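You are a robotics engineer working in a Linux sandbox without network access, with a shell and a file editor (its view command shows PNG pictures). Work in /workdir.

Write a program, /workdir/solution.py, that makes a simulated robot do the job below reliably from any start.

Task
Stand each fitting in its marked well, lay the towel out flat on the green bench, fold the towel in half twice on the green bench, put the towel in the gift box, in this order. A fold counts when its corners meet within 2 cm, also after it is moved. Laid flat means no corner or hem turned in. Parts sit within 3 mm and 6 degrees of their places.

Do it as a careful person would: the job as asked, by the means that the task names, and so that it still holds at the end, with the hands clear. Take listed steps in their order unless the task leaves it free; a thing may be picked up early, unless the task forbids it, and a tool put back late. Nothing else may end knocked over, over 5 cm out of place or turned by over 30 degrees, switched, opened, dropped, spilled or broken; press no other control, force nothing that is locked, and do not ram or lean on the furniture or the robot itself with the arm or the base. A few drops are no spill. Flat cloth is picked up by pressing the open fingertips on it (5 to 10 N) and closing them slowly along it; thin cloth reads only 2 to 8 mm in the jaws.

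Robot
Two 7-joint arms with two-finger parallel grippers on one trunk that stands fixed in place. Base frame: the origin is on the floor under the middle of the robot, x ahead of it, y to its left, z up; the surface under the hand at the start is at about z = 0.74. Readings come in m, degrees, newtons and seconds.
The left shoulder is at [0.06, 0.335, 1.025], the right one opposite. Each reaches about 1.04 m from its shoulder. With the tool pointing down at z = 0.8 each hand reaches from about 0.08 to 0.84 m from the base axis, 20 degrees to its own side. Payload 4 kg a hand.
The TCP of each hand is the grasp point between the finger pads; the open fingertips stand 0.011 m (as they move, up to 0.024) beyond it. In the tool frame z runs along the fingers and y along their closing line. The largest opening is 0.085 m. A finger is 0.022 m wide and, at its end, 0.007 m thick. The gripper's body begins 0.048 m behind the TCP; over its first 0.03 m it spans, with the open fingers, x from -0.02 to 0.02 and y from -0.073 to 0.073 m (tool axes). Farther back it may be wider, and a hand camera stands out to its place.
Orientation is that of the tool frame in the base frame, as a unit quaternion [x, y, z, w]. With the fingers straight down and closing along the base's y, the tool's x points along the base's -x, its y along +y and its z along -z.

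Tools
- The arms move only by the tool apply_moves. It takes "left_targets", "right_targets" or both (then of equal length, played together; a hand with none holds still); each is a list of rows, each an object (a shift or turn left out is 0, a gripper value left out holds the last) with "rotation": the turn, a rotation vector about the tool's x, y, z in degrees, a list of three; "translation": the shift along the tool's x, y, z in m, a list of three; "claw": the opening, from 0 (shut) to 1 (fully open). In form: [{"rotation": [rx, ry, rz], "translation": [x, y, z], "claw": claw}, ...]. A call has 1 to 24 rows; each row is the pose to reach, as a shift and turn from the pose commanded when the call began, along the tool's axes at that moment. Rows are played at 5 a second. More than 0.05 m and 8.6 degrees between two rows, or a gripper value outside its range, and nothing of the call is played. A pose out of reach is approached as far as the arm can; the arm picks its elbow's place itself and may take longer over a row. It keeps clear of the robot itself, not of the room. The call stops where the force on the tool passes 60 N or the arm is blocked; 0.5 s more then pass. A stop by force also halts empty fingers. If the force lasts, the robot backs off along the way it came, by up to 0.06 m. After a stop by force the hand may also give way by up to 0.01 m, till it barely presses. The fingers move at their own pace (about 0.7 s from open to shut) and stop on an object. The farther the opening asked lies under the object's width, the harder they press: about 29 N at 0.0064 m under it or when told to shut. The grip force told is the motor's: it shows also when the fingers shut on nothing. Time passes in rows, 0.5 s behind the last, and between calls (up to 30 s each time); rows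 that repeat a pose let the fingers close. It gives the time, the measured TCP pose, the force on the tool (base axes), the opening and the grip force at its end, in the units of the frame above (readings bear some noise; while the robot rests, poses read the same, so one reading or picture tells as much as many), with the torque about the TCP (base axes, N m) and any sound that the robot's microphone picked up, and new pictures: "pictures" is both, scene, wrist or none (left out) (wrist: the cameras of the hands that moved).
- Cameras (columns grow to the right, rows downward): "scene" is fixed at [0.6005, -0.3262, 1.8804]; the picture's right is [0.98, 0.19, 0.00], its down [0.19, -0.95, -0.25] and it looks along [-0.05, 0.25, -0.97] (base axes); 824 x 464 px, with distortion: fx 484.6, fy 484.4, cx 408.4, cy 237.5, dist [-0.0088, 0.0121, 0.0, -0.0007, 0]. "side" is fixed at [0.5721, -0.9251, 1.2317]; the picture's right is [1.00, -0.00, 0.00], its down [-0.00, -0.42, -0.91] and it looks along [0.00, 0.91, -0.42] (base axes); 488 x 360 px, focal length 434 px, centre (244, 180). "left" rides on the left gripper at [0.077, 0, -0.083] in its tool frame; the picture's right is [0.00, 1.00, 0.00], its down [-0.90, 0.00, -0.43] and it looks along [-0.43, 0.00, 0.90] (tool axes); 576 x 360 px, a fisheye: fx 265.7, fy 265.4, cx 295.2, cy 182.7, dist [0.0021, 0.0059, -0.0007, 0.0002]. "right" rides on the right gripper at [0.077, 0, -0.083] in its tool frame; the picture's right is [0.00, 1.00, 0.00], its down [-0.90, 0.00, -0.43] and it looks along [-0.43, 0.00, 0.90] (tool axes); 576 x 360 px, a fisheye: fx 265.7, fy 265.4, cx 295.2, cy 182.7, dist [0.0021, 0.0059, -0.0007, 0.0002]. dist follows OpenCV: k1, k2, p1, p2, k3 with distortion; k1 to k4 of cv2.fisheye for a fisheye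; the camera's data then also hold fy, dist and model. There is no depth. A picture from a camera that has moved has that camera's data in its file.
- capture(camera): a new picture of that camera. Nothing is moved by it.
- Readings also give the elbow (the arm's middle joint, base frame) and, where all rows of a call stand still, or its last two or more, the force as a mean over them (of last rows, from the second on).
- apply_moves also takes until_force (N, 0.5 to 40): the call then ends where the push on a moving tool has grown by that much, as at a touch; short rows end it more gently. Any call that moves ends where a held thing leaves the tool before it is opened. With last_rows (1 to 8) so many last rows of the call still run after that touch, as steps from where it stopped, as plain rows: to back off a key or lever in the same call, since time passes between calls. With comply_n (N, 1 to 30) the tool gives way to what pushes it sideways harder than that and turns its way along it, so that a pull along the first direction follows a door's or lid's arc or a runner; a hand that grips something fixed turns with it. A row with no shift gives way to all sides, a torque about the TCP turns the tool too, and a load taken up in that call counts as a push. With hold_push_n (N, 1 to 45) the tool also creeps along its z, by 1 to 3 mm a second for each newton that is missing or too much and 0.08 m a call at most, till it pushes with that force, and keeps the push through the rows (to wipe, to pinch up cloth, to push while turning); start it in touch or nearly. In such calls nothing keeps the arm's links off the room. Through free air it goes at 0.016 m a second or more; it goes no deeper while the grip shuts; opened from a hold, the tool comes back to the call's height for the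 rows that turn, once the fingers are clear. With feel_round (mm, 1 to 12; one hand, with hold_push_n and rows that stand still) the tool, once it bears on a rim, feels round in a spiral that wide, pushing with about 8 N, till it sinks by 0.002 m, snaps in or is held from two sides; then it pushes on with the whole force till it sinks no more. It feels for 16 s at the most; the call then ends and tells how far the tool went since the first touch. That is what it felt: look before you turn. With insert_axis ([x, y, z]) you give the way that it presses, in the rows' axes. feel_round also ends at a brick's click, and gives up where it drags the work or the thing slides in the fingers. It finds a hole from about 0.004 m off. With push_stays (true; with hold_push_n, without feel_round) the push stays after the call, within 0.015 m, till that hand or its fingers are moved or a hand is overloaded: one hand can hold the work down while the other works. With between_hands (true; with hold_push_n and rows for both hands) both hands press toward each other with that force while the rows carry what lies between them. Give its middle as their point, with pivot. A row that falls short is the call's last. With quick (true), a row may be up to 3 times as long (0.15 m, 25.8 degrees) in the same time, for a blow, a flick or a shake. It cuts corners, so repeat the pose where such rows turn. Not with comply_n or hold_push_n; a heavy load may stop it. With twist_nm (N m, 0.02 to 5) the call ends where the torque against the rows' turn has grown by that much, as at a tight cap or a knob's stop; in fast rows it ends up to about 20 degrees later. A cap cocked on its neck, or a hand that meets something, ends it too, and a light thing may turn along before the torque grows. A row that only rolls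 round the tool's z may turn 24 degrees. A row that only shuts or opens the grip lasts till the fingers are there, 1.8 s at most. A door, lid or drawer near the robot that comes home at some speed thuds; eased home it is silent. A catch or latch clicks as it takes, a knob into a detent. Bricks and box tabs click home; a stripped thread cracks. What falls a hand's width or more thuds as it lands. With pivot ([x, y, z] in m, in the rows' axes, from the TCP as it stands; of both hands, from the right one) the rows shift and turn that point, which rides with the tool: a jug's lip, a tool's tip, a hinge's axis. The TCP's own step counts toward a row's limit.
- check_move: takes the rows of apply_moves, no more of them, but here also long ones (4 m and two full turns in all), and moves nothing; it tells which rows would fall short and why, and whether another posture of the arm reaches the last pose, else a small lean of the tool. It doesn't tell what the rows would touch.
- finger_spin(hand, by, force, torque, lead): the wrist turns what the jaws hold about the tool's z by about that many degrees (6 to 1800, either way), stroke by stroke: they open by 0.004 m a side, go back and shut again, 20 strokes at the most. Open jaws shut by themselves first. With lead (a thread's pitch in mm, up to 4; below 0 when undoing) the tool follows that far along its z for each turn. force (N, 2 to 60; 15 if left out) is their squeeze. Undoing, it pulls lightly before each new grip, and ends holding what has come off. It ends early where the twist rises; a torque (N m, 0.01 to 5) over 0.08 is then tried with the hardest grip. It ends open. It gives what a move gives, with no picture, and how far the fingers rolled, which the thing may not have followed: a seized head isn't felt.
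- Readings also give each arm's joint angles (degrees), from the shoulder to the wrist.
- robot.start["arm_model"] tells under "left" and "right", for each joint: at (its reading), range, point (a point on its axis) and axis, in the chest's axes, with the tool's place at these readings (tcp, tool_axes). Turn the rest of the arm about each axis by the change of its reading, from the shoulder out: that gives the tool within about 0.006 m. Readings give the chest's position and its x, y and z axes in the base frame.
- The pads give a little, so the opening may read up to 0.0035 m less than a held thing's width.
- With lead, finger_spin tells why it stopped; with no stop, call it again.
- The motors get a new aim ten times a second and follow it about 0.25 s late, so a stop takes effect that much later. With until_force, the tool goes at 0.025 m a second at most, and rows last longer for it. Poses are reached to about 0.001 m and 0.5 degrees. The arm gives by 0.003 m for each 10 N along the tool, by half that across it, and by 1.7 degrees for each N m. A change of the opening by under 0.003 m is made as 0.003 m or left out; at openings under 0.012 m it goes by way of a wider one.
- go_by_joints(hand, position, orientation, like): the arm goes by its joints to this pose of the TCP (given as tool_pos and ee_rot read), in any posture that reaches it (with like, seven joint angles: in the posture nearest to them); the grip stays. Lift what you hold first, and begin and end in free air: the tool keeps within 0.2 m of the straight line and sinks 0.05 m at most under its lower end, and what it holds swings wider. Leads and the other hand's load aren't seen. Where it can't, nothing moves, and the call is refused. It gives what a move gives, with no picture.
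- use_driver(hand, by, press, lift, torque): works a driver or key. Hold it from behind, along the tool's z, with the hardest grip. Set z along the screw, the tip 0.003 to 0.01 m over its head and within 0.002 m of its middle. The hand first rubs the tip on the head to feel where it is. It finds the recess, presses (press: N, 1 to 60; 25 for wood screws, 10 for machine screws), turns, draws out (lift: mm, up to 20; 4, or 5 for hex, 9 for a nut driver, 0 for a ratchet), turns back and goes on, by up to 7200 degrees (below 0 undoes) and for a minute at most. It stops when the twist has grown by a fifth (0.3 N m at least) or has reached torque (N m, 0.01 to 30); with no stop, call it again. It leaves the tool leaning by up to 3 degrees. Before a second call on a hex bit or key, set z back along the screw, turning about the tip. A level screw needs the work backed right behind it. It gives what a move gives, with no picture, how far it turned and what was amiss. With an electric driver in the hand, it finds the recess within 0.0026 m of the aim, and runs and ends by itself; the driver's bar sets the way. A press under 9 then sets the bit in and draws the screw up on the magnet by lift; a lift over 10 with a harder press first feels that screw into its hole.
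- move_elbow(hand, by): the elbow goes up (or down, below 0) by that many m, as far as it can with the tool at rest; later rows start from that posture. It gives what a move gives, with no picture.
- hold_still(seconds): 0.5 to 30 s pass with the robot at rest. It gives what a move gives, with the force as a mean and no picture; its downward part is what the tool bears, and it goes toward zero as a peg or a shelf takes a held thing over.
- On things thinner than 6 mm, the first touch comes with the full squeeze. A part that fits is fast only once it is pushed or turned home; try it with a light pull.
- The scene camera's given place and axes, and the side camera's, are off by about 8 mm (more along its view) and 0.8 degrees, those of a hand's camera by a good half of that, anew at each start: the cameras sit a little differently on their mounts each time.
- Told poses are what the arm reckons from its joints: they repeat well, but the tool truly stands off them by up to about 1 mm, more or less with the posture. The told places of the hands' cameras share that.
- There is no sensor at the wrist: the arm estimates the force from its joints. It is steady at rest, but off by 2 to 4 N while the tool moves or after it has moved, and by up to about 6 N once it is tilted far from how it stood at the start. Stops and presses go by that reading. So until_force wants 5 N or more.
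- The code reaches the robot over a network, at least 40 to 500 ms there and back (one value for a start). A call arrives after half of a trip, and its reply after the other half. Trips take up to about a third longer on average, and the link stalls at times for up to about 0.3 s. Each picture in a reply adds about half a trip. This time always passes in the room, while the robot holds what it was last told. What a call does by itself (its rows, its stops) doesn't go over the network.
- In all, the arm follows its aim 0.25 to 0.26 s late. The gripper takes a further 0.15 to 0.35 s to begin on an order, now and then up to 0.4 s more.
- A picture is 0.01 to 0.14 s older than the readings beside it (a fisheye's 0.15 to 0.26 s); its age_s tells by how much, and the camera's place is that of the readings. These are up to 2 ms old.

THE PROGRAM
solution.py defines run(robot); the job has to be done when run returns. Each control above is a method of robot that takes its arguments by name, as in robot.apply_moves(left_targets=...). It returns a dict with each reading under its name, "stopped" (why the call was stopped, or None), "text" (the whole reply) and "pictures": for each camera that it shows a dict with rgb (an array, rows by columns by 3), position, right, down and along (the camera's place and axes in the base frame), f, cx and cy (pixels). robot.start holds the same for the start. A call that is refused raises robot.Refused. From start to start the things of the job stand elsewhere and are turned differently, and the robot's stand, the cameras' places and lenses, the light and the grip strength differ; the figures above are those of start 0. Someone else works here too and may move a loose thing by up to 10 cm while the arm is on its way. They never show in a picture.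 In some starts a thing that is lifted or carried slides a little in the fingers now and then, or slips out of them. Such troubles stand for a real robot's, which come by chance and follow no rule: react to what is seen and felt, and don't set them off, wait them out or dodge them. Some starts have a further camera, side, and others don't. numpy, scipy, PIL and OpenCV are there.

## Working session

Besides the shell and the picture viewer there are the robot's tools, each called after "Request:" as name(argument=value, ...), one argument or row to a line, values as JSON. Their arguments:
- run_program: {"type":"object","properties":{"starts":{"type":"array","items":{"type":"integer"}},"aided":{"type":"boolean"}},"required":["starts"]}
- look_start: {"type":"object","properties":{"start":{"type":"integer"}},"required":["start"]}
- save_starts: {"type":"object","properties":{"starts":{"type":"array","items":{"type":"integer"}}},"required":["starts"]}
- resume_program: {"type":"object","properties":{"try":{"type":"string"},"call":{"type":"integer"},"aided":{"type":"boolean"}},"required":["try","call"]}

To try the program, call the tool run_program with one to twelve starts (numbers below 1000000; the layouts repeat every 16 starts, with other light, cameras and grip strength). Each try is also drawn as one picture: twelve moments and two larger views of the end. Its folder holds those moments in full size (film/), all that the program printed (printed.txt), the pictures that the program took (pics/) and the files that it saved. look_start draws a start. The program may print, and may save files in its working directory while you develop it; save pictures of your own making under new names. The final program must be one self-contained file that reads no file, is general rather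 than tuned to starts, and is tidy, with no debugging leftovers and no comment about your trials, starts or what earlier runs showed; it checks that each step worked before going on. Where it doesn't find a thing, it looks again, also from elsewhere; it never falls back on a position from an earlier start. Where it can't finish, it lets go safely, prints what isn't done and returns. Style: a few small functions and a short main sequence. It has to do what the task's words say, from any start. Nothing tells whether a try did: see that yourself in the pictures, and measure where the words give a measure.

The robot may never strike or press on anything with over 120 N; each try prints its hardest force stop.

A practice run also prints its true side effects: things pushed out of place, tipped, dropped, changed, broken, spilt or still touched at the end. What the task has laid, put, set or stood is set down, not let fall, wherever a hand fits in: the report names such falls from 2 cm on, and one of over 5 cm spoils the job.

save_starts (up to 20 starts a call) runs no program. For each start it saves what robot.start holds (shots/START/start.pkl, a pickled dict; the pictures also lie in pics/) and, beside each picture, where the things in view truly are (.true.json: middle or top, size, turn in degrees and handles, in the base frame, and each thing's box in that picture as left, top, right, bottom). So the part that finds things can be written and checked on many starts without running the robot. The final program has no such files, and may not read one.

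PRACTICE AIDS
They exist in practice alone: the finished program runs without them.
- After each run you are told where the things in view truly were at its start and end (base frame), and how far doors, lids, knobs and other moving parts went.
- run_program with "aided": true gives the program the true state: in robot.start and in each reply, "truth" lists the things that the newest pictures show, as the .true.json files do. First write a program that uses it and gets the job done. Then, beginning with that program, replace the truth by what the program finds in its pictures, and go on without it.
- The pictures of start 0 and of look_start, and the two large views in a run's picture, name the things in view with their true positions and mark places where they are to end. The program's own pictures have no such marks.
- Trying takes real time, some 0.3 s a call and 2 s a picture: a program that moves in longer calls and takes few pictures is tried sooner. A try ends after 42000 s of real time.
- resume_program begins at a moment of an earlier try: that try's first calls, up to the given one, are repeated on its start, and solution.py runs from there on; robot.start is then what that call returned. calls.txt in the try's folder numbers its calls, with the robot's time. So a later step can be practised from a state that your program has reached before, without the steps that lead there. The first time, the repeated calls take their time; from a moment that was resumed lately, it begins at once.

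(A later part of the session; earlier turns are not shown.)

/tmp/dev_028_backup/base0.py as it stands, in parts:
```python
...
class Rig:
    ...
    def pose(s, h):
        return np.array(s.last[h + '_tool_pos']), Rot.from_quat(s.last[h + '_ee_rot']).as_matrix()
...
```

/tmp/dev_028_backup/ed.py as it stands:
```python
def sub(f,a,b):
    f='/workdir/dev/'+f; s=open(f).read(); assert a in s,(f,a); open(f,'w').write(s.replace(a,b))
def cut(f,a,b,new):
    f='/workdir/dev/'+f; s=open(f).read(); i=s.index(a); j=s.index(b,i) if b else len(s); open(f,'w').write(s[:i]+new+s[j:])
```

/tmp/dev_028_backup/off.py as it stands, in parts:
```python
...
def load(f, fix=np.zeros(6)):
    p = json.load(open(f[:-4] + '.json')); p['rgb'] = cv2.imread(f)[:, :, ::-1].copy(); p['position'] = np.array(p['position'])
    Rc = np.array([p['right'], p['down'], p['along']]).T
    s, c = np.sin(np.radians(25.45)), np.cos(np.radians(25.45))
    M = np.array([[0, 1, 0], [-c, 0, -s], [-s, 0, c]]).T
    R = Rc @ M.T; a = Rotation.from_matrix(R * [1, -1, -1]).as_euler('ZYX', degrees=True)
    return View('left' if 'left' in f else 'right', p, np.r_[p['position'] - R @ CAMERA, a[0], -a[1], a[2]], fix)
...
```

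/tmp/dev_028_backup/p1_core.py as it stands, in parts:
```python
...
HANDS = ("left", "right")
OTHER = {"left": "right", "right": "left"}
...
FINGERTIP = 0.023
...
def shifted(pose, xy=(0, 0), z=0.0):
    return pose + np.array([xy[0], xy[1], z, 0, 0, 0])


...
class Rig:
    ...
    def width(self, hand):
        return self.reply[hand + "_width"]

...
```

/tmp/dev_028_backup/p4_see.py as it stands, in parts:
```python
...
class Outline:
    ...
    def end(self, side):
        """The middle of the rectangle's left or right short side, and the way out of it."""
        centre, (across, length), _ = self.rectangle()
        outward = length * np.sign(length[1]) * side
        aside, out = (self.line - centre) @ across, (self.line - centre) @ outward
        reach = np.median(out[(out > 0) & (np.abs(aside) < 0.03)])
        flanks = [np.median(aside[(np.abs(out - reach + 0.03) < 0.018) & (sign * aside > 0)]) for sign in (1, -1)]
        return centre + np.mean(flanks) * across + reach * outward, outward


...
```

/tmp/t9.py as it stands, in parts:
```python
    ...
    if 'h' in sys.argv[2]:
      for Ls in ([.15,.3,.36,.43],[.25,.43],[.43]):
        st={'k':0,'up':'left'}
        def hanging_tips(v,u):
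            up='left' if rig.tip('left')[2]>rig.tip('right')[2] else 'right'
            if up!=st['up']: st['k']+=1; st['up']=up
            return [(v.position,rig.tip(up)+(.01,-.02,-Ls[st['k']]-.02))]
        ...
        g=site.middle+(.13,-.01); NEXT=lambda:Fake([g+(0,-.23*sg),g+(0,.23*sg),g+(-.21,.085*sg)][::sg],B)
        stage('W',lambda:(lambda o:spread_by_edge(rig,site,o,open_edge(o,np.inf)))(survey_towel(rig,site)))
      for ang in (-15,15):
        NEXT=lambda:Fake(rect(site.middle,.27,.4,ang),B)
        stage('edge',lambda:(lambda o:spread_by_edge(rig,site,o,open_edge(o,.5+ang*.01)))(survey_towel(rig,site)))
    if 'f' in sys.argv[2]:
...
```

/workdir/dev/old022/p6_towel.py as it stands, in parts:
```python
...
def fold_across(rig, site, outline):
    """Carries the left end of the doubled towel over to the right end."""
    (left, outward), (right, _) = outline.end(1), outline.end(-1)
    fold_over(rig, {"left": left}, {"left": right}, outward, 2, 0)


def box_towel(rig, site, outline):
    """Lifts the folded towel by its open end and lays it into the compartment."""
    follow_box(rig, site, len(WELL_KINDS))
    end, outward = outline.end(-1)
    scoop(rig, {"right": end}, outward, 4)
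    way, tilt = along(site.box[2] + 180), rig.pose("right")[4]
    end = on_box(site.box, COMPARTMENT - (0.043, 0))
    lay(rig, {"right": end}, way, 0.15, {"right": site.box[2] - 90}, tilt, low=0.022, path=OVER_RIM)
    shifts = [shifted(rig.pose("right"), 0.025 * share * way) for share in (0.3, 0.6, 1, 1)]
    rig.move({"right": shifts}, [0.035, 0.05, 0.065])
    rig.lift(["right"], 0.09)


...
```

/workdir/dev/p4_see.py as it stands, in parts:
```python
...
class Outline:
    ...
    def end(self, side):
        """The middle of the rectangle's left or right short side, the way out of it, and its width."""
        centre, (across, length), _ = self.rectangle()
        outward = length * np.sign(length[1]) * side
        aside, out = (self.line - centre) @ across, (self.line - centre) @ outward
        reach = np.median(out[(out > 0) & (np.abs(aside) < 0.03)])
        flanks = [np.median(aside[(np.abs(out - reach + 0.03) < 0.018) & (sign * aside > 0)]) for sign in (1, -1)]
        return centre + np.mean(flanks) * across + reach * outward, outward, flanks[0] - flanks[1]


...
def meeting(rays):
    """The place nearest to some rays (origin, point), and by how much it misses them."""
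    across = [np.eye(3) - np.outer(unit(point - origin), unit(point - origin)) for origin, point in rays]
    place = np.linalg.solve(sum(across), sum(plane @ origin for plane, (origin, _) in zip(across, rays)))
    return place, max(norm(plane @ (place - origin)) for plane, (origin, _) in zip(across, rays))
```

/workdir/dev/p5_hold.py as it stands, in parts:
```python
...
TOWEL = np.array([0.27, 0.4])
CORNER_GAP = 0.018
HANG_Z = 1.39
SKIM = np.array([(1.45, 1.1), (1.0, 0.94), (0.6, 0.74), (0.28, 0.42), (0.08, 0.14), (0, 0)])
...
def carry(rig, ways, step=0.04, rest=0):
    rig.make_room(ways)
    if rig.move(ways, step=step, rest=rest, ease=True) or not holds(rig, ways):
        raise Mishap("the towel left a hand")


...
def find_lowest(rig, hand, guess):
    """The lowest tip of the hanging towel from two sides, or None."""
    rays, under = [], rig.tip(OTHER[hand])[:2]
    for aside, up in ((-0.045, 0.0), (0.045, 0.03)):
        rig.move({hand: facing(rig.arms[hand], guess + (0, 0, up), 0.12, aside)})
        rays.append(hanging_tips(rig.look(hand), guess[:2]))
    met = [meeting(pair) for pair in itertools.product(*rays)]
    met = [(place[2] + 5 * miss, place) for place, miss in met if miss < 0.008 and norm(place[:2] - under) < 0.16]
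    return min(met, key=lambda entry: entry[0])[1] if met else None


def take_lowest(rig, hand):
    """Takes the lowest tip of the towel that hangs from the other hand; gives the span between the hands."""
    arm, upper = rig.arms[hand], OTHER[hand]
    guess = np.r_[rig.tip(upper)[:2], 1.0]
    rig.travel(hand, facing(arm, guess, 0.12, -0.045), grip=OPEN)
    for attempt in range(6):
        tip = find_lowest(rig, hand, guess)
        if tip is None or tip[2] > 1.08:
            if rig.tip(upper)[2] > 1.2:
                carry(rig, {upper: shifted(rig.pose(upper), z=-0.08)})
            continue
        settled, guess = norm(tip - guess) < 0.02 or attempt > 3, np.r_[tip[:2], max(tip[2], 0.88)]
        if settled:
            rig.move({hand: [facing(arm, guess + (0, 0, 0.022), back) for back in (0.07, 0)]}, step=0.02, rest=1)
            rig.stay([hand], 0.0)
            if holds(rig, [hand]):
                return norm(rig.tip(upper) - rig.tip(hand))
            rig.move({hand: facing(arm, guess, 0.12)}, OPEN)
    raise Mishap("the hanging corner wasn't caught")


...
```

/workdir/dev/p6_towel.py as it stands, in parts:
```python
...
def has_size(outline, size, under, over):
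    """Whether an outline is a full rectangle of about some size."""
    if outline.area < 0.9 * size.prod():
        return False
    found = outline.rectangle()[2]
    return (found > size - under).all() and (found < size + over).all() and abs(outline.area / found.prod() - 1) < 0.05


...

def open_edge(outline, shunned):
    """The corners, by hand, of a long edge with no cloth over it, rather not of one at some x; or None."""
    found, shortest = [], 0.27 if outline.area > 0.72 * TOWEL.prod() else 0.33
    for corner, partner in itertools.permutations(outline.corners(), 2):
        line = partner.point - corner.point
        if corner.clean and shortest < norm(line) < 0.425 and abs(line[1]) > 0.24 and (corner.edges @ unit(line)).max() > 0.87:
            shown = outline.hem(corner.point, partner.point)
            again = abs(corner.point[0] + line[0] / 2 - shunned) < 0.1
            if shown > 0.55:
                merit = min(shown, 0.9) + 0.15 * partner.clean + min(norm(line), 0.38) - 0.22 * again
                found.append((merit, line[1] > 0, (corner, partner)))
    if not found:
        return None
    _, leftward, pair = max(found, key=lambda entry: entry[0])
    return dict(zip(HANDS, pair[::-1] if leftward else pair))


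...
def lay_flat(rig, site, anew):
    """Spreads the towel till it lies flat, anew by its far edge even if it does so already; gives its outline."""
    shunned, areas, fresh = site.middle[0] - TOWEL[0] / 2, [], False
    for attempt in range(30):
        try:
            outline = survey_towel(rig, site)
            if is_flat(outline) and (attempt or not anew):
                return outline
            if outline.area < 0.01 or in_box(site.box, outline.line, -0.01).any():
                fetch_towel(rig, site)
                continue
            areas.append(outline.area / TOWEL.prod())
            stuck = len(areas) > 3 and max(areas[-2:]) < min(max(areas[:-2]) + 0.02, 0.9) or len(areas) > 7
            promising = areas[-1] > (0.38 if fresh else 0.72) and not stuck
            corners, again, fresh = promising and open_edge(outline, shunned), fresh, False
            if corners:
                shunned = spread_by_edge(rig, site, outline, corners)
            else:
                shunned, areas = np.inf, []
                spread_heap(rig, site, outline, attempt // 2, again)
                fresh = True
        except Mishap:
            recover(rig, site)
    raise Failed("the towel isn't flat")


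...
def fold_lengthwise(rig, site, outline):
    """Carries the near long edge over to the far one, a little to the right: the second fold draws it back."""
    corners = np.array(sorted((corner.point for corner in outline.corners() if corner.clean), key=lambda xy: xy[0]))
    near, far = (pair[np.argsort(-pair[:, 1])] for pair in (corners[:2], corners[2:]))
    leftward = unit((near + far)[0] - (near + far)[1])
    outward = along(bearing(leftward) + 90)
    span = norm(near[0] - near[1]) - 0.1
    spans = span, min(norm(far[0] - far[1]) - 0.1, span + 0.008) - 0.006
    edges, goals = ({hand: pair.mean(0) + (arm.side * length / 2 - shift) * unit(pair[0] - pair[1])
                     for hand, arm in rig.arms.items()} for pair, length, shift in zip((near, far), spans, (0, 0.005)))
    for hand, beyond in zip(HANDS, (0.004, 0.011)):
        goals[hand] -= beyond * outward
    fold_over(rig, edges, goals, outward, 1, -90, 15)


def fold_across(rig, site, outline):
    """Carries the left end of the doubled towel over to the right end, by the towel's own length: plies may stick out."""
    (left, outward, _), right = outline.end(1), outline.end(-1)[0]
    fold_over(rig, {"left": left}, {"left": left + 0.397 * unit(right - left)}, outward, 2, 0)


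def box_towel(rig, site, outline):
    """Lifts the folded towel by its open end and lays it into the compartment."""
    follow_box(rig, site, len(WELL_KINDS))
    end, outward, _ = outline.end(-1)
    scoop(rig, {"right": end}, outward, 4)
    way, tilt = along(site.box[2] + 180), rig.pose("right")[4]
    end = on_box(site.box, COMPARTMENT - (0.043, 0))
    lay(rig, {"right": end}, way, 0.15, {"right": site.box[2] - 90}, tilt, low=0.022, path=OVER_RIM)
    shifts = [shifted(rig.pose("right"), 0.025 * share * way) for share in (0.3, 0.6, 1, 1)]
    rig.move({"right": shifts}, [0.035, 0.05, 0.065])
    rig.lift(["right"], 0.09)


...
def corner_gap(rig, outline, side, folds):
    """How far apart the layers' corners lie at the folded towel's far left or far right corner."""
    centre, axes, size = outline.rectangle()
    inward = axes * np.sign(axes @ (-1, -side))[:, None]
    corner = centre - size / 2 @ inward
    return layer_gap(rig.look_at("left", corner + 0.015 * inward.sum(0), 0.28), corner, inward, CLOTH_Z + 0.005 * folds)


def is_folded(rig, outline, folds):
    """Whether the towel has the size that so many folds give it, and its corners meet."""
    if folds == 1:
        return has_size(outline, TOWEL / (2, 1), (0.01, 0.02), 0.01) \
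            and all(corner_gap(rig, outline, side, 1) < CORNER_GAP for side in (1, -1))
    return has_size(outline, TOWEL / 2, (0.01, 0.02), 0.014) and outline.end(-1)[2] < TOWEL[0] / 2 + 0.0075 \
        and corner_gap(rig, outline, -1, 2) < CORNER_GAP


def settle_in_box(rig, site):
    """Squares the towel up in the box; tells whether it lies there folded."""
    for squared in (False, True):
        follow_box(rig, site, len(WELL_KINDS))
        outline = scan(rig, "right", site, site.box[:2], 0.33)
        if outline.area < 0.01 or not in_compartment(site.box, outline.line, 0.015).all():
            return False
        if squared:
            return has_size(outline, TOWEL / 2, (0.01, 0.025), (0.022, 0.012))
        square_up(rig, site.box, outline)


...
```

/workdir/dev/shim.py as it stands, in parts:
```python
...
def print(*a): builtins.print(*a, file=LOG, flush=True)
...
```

View /tmp/b.png

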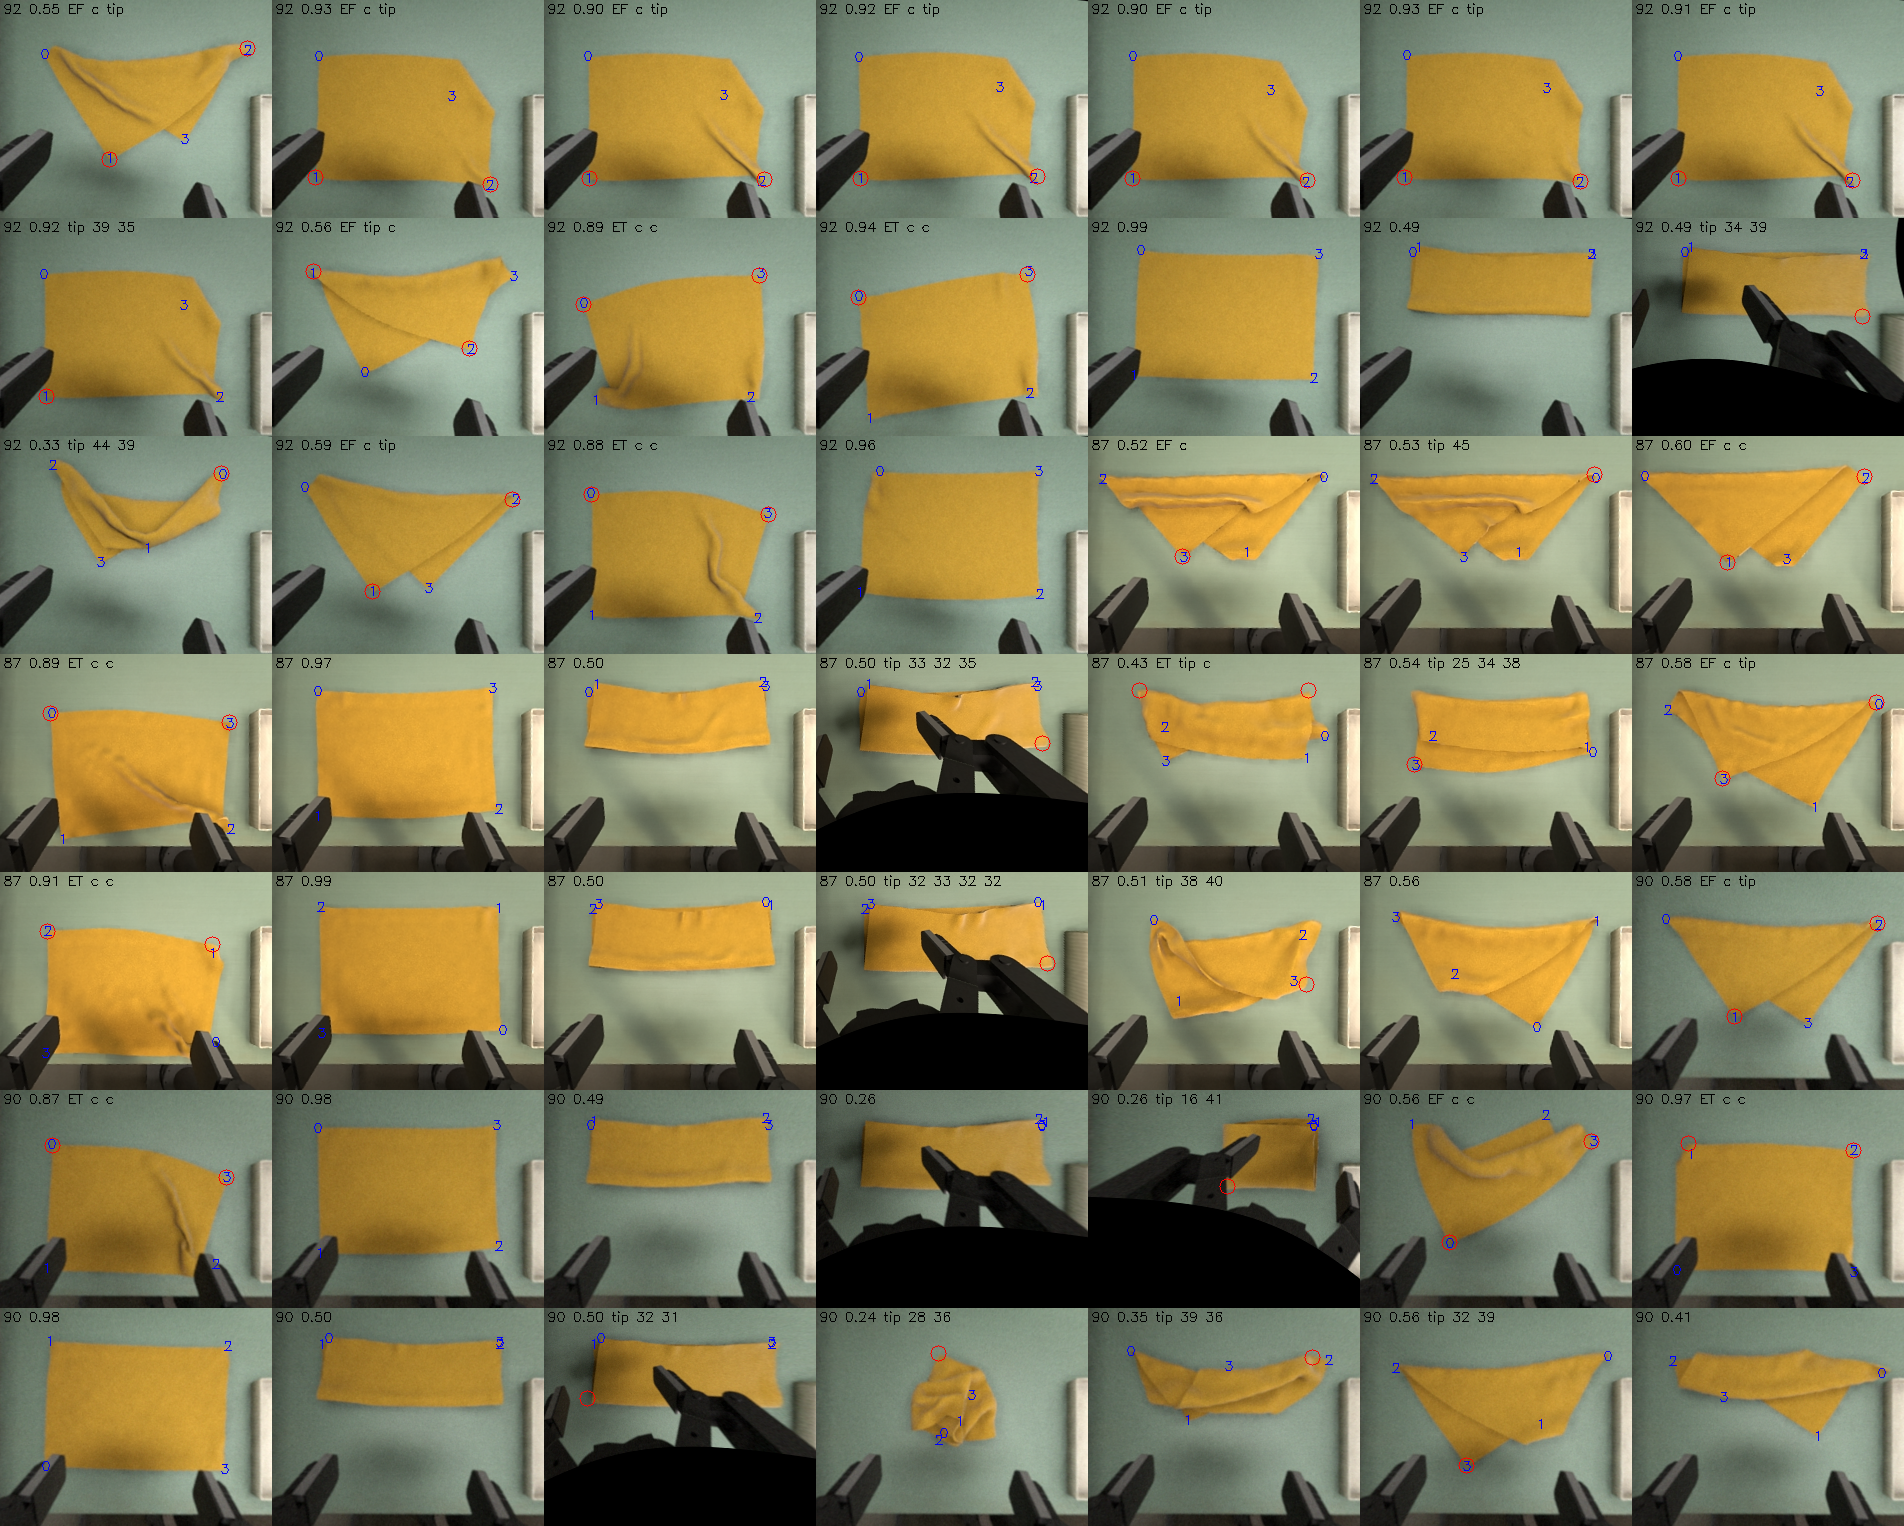

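View /tmp/a.png

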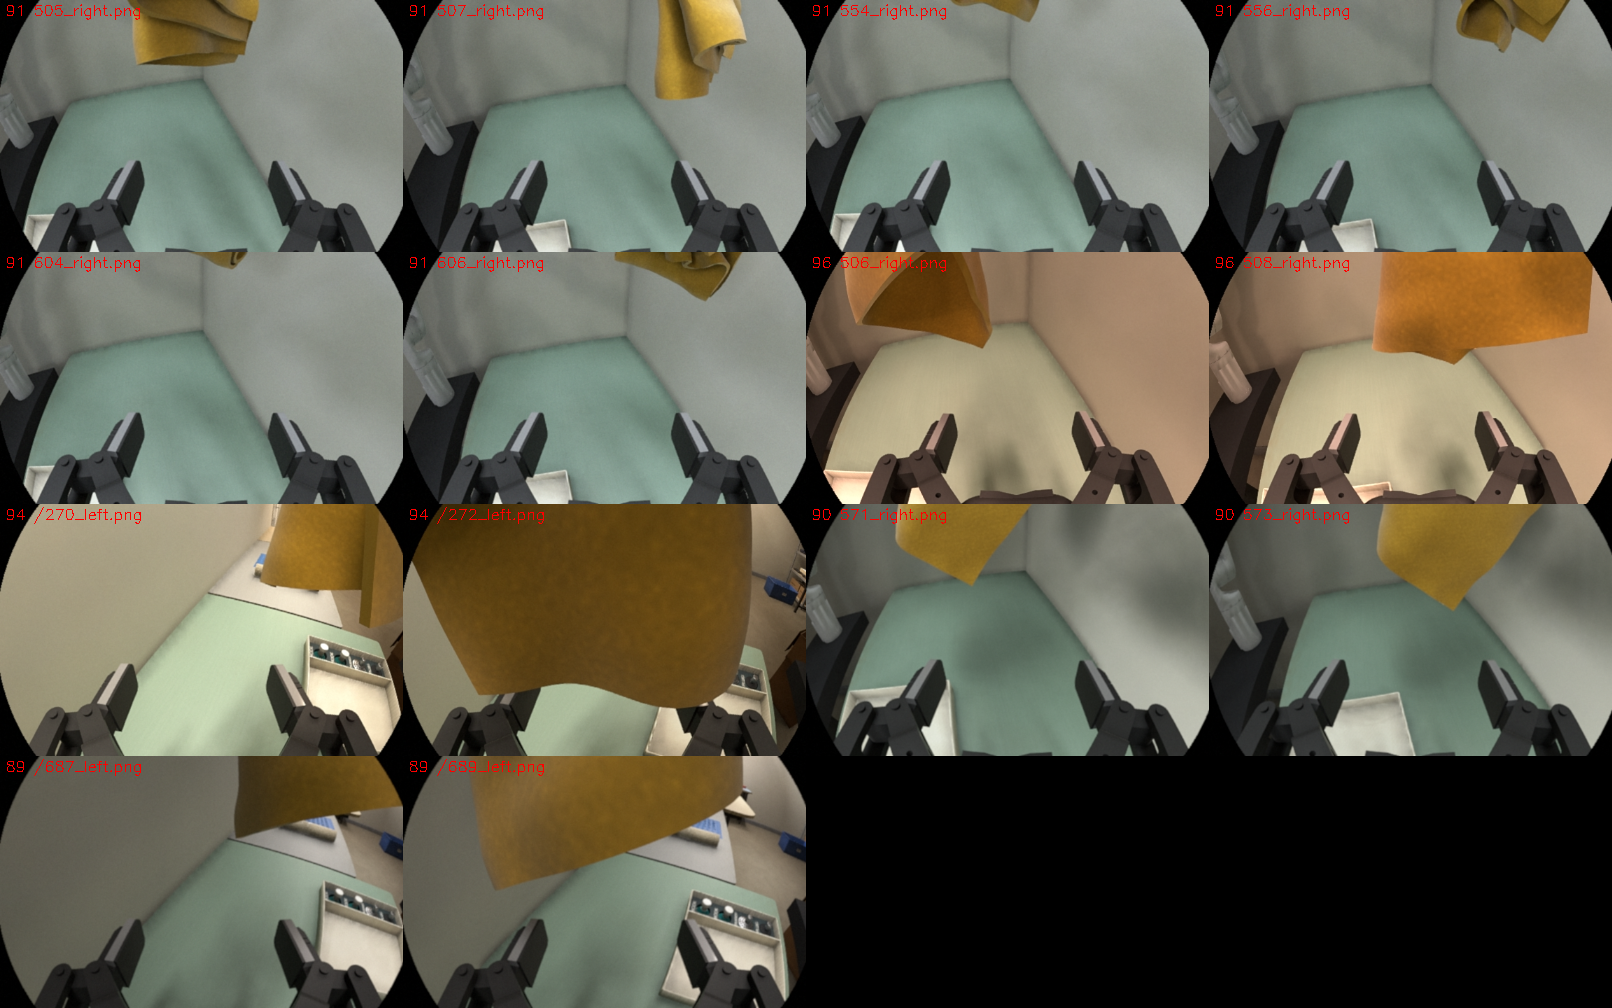

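```bash
cd /workdir; cat > /tmp/n4.py <<'E'
exec(open('/tmp/k1.py').read())
for s in ('91','96','94','90','89'):
    d='/workdir/runs/029_start'+s; S=pickle.load(open(d+'/fit.pkl','rb')); LG=dict(pickle.load(open(d+'/log.pkl','rb')))
    L=open(d+'/log.txt').read().splitlines()
    for i,l in enumerate(L):
        if 'hanging corner wasn' in l:
            j=max(k for k in range(i) if 'travel<take_lowest' in L[k]); print('==',s)
            ps=[(int(x.split()[0]),x.split()[3]) for x in L[j:i] if 'look<find_lowest' in x]
            print('   other:',[(x.split()[0],x.split()[2][:6],x.split()[10]) for x in L[j:i] if re.match(r'\d',x) and 'find_lowest' not in x and 'PIC' not in x])
            for a,b in zip(ps[::2],ps[1::2]):
                h={'L':'left','R':'right'}[a[1]]; r=LG[a[0]]; up_=OTHER[h]
                tip=np.array(r[up_+'_tool_pos'])+Rotation.from_quat(r[up_+'_ee_rot']).as_matrix()[:,2]*FINGERTIP
                g=np.mean([np.array(LG[n][h+'_tool_pos'])+Rotation.from_quat(LG[n][h+'_ee_rot']).as_matrix()[:,2]*.13 for n in (a[0],b[0])],0)
                rays=[hanging_tips(load('%s/v/%03d_%s.png'%(d,n,h),S['fix'][h]),g[:2]) for n in (a[0],b[0])]
                print(a[0],'up',tip.round(3),'guess',g[:2].round(3),[len(x) for x in rays],[(m[0].round(3).tolist(),round(m[1]*1e3)) for m in (meeting(p) for p in itertools.product(*rays))])
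E
python3 /tmp/n4.py 2>&1 | cut -c1-250
cat > /tmp/n5.py <<'E'
import sys,re
for d in sys.argv[1:]:
    seq=[]
    for l in open(d+'/log.txt'):
        if l.startswith('OUTLINE area'): a=float(l.split()[2]); 
        if l.startswith('OUTLINE area') and seq and len(seq[-1])==2: seq[-1].append(a)
        if l.startswith('EDGE'): seq.append([l.split()[1][0],a])
        if l.startswith('SPAN'): seq.append(['h',0,0])
        if l.startswith('MISHAP'): seq.append(['m',0,0])
        if l.startswith('STATE flat'): seq.append(['FLAT',0,0])
    for i in range(1,len(seq)-1):
        if seq[i][0]==seq[i-1][0] and seq[i][0] in 'TF': print(d[-11:],seq[i-1],seq[i],seq[i+1][0])
E
python3 /tmp/n5.py runs/02[1289]_start*
```

```text
== 91
   other: [('480', 'travel', 'w85.3'), ('485', 'carry<', 'w10.7'), ('490', 'carry<', 'w10.7'), ('495', 'carry<', 'w10.7')]
482 up [0.661 0.002 1.39 ] guess [ 0.661 -0.   ] [0, 0] []
487 up [0.661 0.002 1.31 ] guess [ 0.66 -0.  ] [0, 0] []
492 up [0.66  0.002 1.23 ] guess [ 0.66 -0.  ] [0, 0] []
497 up [0.66  0.002 1.15 ] guess [ 0.66 -0.  ] [1, 1] [([0.714, 0.024, 1.001], 11)]
501 up [0.66  0.002 1.15 ] guess [0.66 0.  ] [1, 1] [([0.711, 0.019, 1.004], 10)]
505 up [0.66  0.002 1.15 ] guess [ 0.66 -0.  ] [2, 1] [([0.742, 0.046, 0.989], 21), ([0.709, 0.016, 1.005], 10)]
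== 91
   other: [('529', 'travel', 'w85.3'), ('534', 'carry<', 'w12.8'), ('539', 'carry<', 'w12.8'), ('544', 'carry<', 'w12.8')]
531 up [ 0.658 -0.     1.39 ] guess [ 0.658 -0.002] [0, 0] []
536 up [ 0.658 -0.     1.311] guess [ 0.658 -0.002] [0, 0] []
541 up [ 0.658 -0.     1.23 ] guess [ 0.658 -0.002] [0, 0] []
546 up [ 0.658 -0.001  1.15 ] guess [ 0.658 -0.002] [0, 3] []
550 up [ 0.658 -0.     1.15 ] guess [ 0.658 -0.002] [0, 3] []
554 up [ 0.658 -0.     1.15 ] guess [ 0.658 -0.002] [0, 3] []
== 91
   other: [('579', 'travel', 'w85.3'), ('584', 'carry<', 'w8.4'), ('589', 'carry<', 'w8.4'), ('594', 'carry<', 'w8.4')]
581 up [ 0.659 -0.     1.391] guess [ 0.659 -0.003] [0, 0] []
586 up [0.659 0.    1.311] guess [ 0.659 -0.002] [0, 0] []
591 up [0.659 0.    1.231] guess [ 0.658 -0.002] [0, 0] []
596 up [0.659 0.001 1.15 ] guess [ 0.658 -0.002] [0, 1] []
600 up [0.659 0.001 1.15 ] guess [ 0.659 -0.003] [0, 1] []
604 up [0.659 0.001 1.15 ] guess [ 0.658 -0.002] [0, 1] []
== 96
   other: [('478', 'travel', 'w85.1'), ('491', 'take_l', 'w85.1'), ('492', 'take_l', 'w0.0'), ('493', 'take_l', 'w85.1'), ('502', 'take_l', 'w85.1'), ('503', 'take_l', 'w0.0'), ('504', 'take_l', 'w84.7'), ('509', 'take_l', 'w84.7'), ('510', 'take_l',
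480 up [ 0.657 -0.002  1.391] guess [ 0.656 -0.005] [2, 1] [([0.711, 0.381, 0.712], 20), ([0.6, -0.016, 1.009], 0)]
484 up [ 0.657 -0.002  1.391] guess [ 0.601 -0.016] [1, 2] [([0.684, 0.072, 0.928], 0), ([0.765, 0.334, 0.755], 4)]
488 up [ 0.657 -0.002  1.391] guess [0.681 0.065] [1, 2] [([0.682, 0.069, 0.929], 0), ([0.655, 1.093, 0.372], 13)]
495 up [ 0.657 -0.002  1.391] guess [0.681 0.066] [1, 2] [([0.69, 0.076, 0.919], 3), ([0.709, 2.676, -0.587], 21)]
499 up [ 0.657 -0.002  1.391] guess [0.69 0.08] [1, 3] [([0.679, 0.059, 0.936], 0), ([0.63, 0.612, 0.672], 3), ([0.919, -2.689, 2.291], 31)]
506 up [ 0.657 -0.002  1.391] guess [0.679 0.058] [1, 2] [([0.686, 0.073, 0.92], 2), ([0.719, 2.02, -0.209], 15)]
== 94
   other: [('244', 'travel', 'w85.3'), ('249', 'carry<', 'w4.3'), ('266', 'take_l', 'w85.3'), ('267', 'take_l', 'w0.0'), ('268', 'take_l', 'w84.9'), ('273', 'take_l', 'w84.9'), ('274', 'take_l', 'w0.0'), ('275', 'take_l', 'w85.3')]
246 up [ 0.66  -0.051  1.39 ] guess [ 0.658 -0.049] [0, 2] []
251 up [ 0.659 -0.051  1.31 ] guess [ 0.659 -0.049] [1, 2] [([0.808, -0.22, 0.872], 6), ([0.689, 0.009, 1.016], 1)]
255 up [ 0.659 -0.051  1.31 ] guess [0.688 0.012] [1, 2] [([0.758, -0.277, 0.867], 10), ([0.687, 0.001, 1.014], 1)]
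259 up [ 0.659 -0.051  1.31 ] guess [ 0.72  -0.119] [2, 3] [([0.673, -0.088, 0.963], 2), ([0.681, -0.027, 0.999], 2), ([0.685, 0.019, 1.021], 0), ([0.708, -0.097, 0.964], 32), ([0.715, -0.049, 0.987], 13), ([0.701, 0.016, 1.018], 7)]
263 up [ 0.659 -0.051  1.31 ] guess [ 0.672 -0.085] [1, 2] [([0.763, -0.136, 0.95], 7), ([0.686, 0.015, 1.02], 0)]
270 up [ 0.66  -0.051  1.309] guess [ 0.762 -0.129] [3, 4] [([0.629, -0.099, 0.963], 1), ([0.664, -0.041, 0.991], 2), ([0.685, -0.012, 1.008], 0), ([0.686, -0.01, 1.009], 0), ([0.666, -0.096, 0.976], 36), ([0.687, -0.056, 0.985], 24), ([0.704, -0.024
== 90
   other: [('537', 'travel', 'w84.9'), ('546', 'take_l', 'w84.9'), ('547', 'take_l', 'w0.0'), ('548', 'take_l', 'w84.9'), ('553', 'take_l', 'w84.9'), ('554', 'take_l', 'w0.0'), ('555', 'take_l', 'w85.3'), ('560', 'take_l', 'w85.3'), ('561', 'take_l',
539 up [0.659 0.05  1.39 ] guess [0.659 0.047] [1, 1] [([0.641, 0.015, 0.964], 2)]
543 up [0.659 0.049 1.39 ] guess [0.641 0.012] [1, 1] [([0.64, 0.009, 0.971], 0)]
550 up [0.659 0.05  1.39 ] guess [0.64  0.006] [1, 1] [([0.64, 0.005, 0.973], 1)]
557 up [0.659 0.05  1.39 ] guess [0.64  0.002] [1, 1] [([0.64, 0.005, 0.973], 0)]
564 up [0.659 0.05  1.39 ] guess [0.639 0.001] [1, 1] [([0.64, 0.007, 0.971], 0)]
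571 up [0.659 0.05  1.39 ] guess [0.641 0.006] [1, 1] [([0.641, 0.008, 0.971], 1)]
== 89
   other: [('662', 'travel', 'w85.3'), ('683', 'take_l', 'w85.3'), ('684', 'take_l', 'w0.0'), ('685', 'take_l', 'w84.8'), ('690', 'take_l', 'w84.8'), ('691', 'take_l', 'w0.0'), ('692', 'take_l', 'w84.8')]
664 up [0.66  0.001 1.39 ] guess [0.659 0.003] [1, 1] [([0.697, 0.024, 0.981], 8)]
668 up [0.66  0.001 1.39 ] guess [0.696 0.023] [1, 2] [([0.736, -0.075, 0.923], 5), ([0.709, 0.008, 0.969], 3)]
672 up [0.66  0.001 1.39 ] guess [ 0.74  -0.078] [1, 1] [([0.704, 0.058, 0.99], 1)]
676 up [0.66  0.001 1.39 ] guess [0.703 0.059] [1, 3] [([0.789, -0.274, 0.821], 11), ([0.759, -0.168, 0.876], 9), ([0.714, -0.011, 0.958], 4)]
680 up [0.66  0.001 1.39 ] guess [ 0.711 -0.006] [1, 2] [([0.72, -0.039, 0.942], 6), ([0.705, 0.02, 0.974], 3)]
687 up [0.66  0.001 1.39 ] guess [ 0.721 -0.043] [1, 4] [([0.729, -0.037, 0.939], 7), ([0.723, -0.014, 0.951], 6), ([0.718, 0.006, 0.962], 5), ([0.705, 0.054, 0.988], 2)]
022_start68 ['F', 0.553, 0.943] ['F', 0.943, 0.988] FLAT
028_start75 ['F', 0.532, 0.846] ['F', 0.846, 0.993] FLAT
028_start76 ['F', 0.47, 0.81] ['F', 0.81, 0.837] T
029_start89 ['F', 0.487, 0.99] ['F', 0.99, 0.988] FLAT
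029_start92 ['F', 0.55, 0.93] ['F', 0.93, 0.906] F
029_start92 ['F', 0.93, 0.906] ['F', 0.906, 0.921] F
029_start92 ['F', 0.906, 0.921] ['F', 0.921, 0.909] F
029_start92 ['F', 0.921, 0.909] ['F', 0.909, 0.933] F
029_start92 ['F', 0.909, 0.933] ['F', 0.933, 0.91] F
029_start92 ['F', 0.933, 0.91] ['F', 0.91, 0.923] h
```

```bash
cd /workdir; grep -h REFUSED runs/02[89]_start*/log.txt | cut -c1-160 | sed 's/^[0-9]* //' | sort | uniq -c | sort -rn | head -5; cat > /tmp/ed30.py <<'E'
exec(open('/workdir/dev/ed.py').read())
sub('p6_towel.py','zip(HANDS, (0.004, 0.011))','zip(HANDS, (0.001, 0.011))')
sub('p4_see.py','''        """The middle of the rectangle's left or right short side, the way out of it, and its width."""''', '''        """The middle of the rectangle's left or right short side, and the way out of it."""''')
sub('p4_see.py', "reach * outward, outward, flanks[0] - flanks[1]\n", "reach * outward, outward\n")
sub('p6_towel.py', "(left, outward, _), right = outline.end(1), outline.end(-1)[0]", "(left, outward), (right, _) = outline.end(1), outline.end(-1)")
sub('p6_towel.py', "end, outward, _ = outline.end(-1)", "end, outward = outline.end(-1)")
sub('p5_hold.py', "CORNER_GAP = 0.018\n", "")
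cut('p6_towel.py','def is_folded(','def settle_in_box(','''def is_folded(rig, outline, folds):
    """Whether the towel has the size that so many folds give it, and its corners meet.

    The first fold's right corners have to meet more closely, as the second fold hides them and adds its own error.
    """
    size, over, gaps = (TOWEL / (2, 1), 0.01, {1: 0.0205, -1: 0.013}) if folds == 1 else (TOWEL / 2, 0.016, {-1: 0.018})
    return has_size(outline, size, (0.01, 0.02), over) \\
        and all(corner_gap(rig, outline, side, folds) < gap for side, gap in gaps.items())


''')
sub('p6_towel.py','''def open_edge(outline, shunned):
    """The corners, by hand, of a long edge with no cloth over it, rather not of one at some x; or None."""''','''def open_edge(outline, last_x, helped):
    """The corners, by hand, of a long edge with no cloth over it, or None; the edge laid last serves only if that helped."""''')
sub('p6_towel.py','line[0] / 2 - shunned) < 0.1','line[0] / 2 - last_x) < 0.1')
sub('p6_towel.py','if shown > 0.55:','if shown > 0.55 and (helped or not again):')
sub('p6_towel.py','''            corners, again, fresh = promising and open_edge(outline, shunned), fresh, False
''','''            helped = len(areas) < 2 or areas[-1] > areas[-2] + 0.02
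            corners, again, fresh = promising and open_edge(outline, last_x, helped), fresh, False
''')
s=open('/workdir/dev/p6_towel.py').read().replace('shunned','last_x'); open('/workdir/dev/p6_towel.py','w').write(s)
sub('p5_hold.py','if miss < 0.008 and','if miss < 0.012 and')
sub('p5_hold.py','''            if rig.tip(upper)[2] > 1.2:
                carry(rig, {upper: shifted(rig.pose(upper), z=-0.08)})''','''            if rig.tip(upper)[2] > 1.15:
                carry(rig, {upper: shifted(rig.pose(upper), z=-0.1)})''')
E
python3 /tmp/ed30.py; sed -i 's/open_edge(o,np.inf)/open_edge(o,np.inf,True)/; s/open_edge(o,.5+ang\*.01)/open_edge(o,.5+ang*.01,True)/; s/for Ls in (\[.15,.3,.36,.43\],\[.25,.43\],\[.43\])/for Ls in ([.09,.13,.21,.43],[.15,.3,.36,.43],[.25,.43],[.43])/' /tmp/t9.py
(python3 /tmp/t9.py 01 h > /tmp/o1.txt 2>&1 &  python3 /tmp/t9.py 34 h > /tmp/o2.txt 2>&1; wait); cat /tmp/o1.txt /tmp/o2.txt | cut -c1-170
```

```text
      4 go_by_joints REFUSED it found no way there; nothing moved
0.485 0.02
    take_lowest<spread_heap 0.007 jump3 ('l', [41, 40, 41, 102, 65, -76, -53])
    take_lowest<spread_heap 0.007 jump0 ('l', [41, 40, 41, 102, 65, -76, -53])
    hand_over<spread_heap 0.008 jump12 ('l', [46, 20, 54, 80, 100, -72, -96]) ('r', [33, 23, 60, 78, -85, 92, 92])
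    lay<lay_between -0.078 jump5 ('l', [35, -23, 28, 123, 195, -68, -102]) ('r', [73, 12, 23, 94, -5, 75, 41])
    lay<lay_between -0.079 jump7 ('l', [15, 53, 36, 81, 146, -57, -61]) ('r', [44, 63, 37, 58, -35, 69, 79])
   heap[0.09, 0.13, 0.21, 0.43] t 167 -0.079 lay<lay_between
    travel<look_at -0.065 jump22 ('l', [71, -8, 47, 116, 191, -45, -190])
   heap[0.15, 0.3, 0.36, 0.43] t 135 -0.065 travel<look_at
   heap[0.25, 0.43] t 89 0.021 hand_over<spread_heap
   heap[0.43] t 57 0.052 lift<release
0.485 0.12
    take_lowest<spread_heap 0.005 jump3 ('l', [0, 31, -5, 110, -105, 56, 142])
    take_lowest<spread_heap 0.005 jump0 ('l', [0, 31, -5, 110, -105, 56, 142])
    hand_over<spread_heap 0.006 jump12 ('l', [0, 10, 3, 87, -65, 59, 82]) ('r', [26, 25, 34, 69, -78, 83, 87])
   heap[0.09, 0.13, 0.21, 0.43] t 149 0.005 take_lowest<spread_heap
   heap[0.15, 0.3, 0.36, 0.43] t 121 0.036 find_lowest<take_lowest
   heap[0.25, 0.43] t 93 0.035 find_lowest<take_lowest
   heap[0.43] t 66 0.057 spread_heap<<lambda>
0.635 0.02
    take_lowest<spread_heap 0.004 jump3 ('l', [22, 39, 14, 92, 72, -60, -52])
    take_lowest<spread_heap 0.004 jump0 ('l', [22, 39, 14, 92, 72, -60, -52])
    hand_over<spread_heap 0.006 jump12 ('l', [25, 22, 25, 71, 108, -63, -102]) ('r', [15, 25, 34, 68, -79, 83, 86])
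    lay<lay_between -0.081 jump6 ('l', [41, -20, 34, 121, 195, -67, -102]) ('r', [69, 14, 23, 92, -6, 75, 45])
    lay<lay_between -0.081 jump9 ('l', [16, 57, 41, 75, 142, -62, -60]) ('r', [41, 66, 38, 50, -36, 73, 78])
   heap[0.09, 0.13, 0.21, 0.43] t 156 -0.081 lay<lay_between
   heap[0.15, 0.3, 0.36, 0.43] t 147 0.044 set_posture<travel
   heap[0.25, 0.43] t 89 0.023 travel<take_lowest
   heap[0.43] t 56 0.052 lay<lay_between
0.635 0.12
    take_lowest<spread_heap 0.004 jump3 ('l', [31, 39, 41, 103, 66, -77, -52])
    take_lowest<spread_heap 0.004 jump0 ('l', [31, 39, 41, 103, 66, -77, -52])
    hand_over<spread_heap 0.005 jump9 ('l', [35, 21, 54, 79, 99, -73, -96]) ('r', [32, 36, 59, 59, -96, 93, 82])
    lay<lay_between -0.055 jump7 ('l', [10, -13, 32, 117, 189, -64, -71]) ('r', [76, 26, 28, 76, -12, 81, 41])
    lay<lay_between -0.055 jump5 ('l', [1, 50, 25, 85, 150, -41, -53]) ('r', [49, 66, 39, 52, -40, 62, 73])
   heap[0.09, 0.13, 0.21, 0.43] t 164 -0.055 lay<lay_between
   heap[0.15, 0.3, 0.36, 0.43] t 123 0.037 find_lowest<take_lowest
   heap[0.25, 0.43] t 93 0.055 find_lowest<take_lowest
   heap[0.43] t 66 0.063 hang<spread_heap
```

```bash
cd /workdir; ls dev; wc -l dev/p[0-9]_*.py; cat dev/p[0-9]_*.py > /tmp/final.py; python3 -m py_compile /tmp/final.py && echo ok; python3 -m pyflakes /tmp/final.py 2>&1 | head
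```

```text
base0.py
base1.py
crop.py
e1.py
e10.py
e11.py
e12.py
e13.py
e14.py
e2.py
e3.py
e4.py
e5.py
e6.py
e7.py
e8.py
e9.py
ed.py
fl.sh
kin.py
lg.sh
mk.sh
mk14.sh
mock.py
mont.py
off.py
old015
old021
old022
old_p4.txt
old_p5.txt
p1_core.py
p2_box.py
p3_fit.py
p4_see.py
p5_hold.py
p6_towel.py
shim.py
sm.sh
tops.py
vis0.py
zoom.py
  441 dev/p1_core.py
  169 dev/p2_box.py
  257 dev/p3_fit.py
  130 dev/p4_see.py
  188 dev/p5_hold.py
  326 dev/p6_towel.py
 1511 total
ok
python3.13: No module named pyflakes
```

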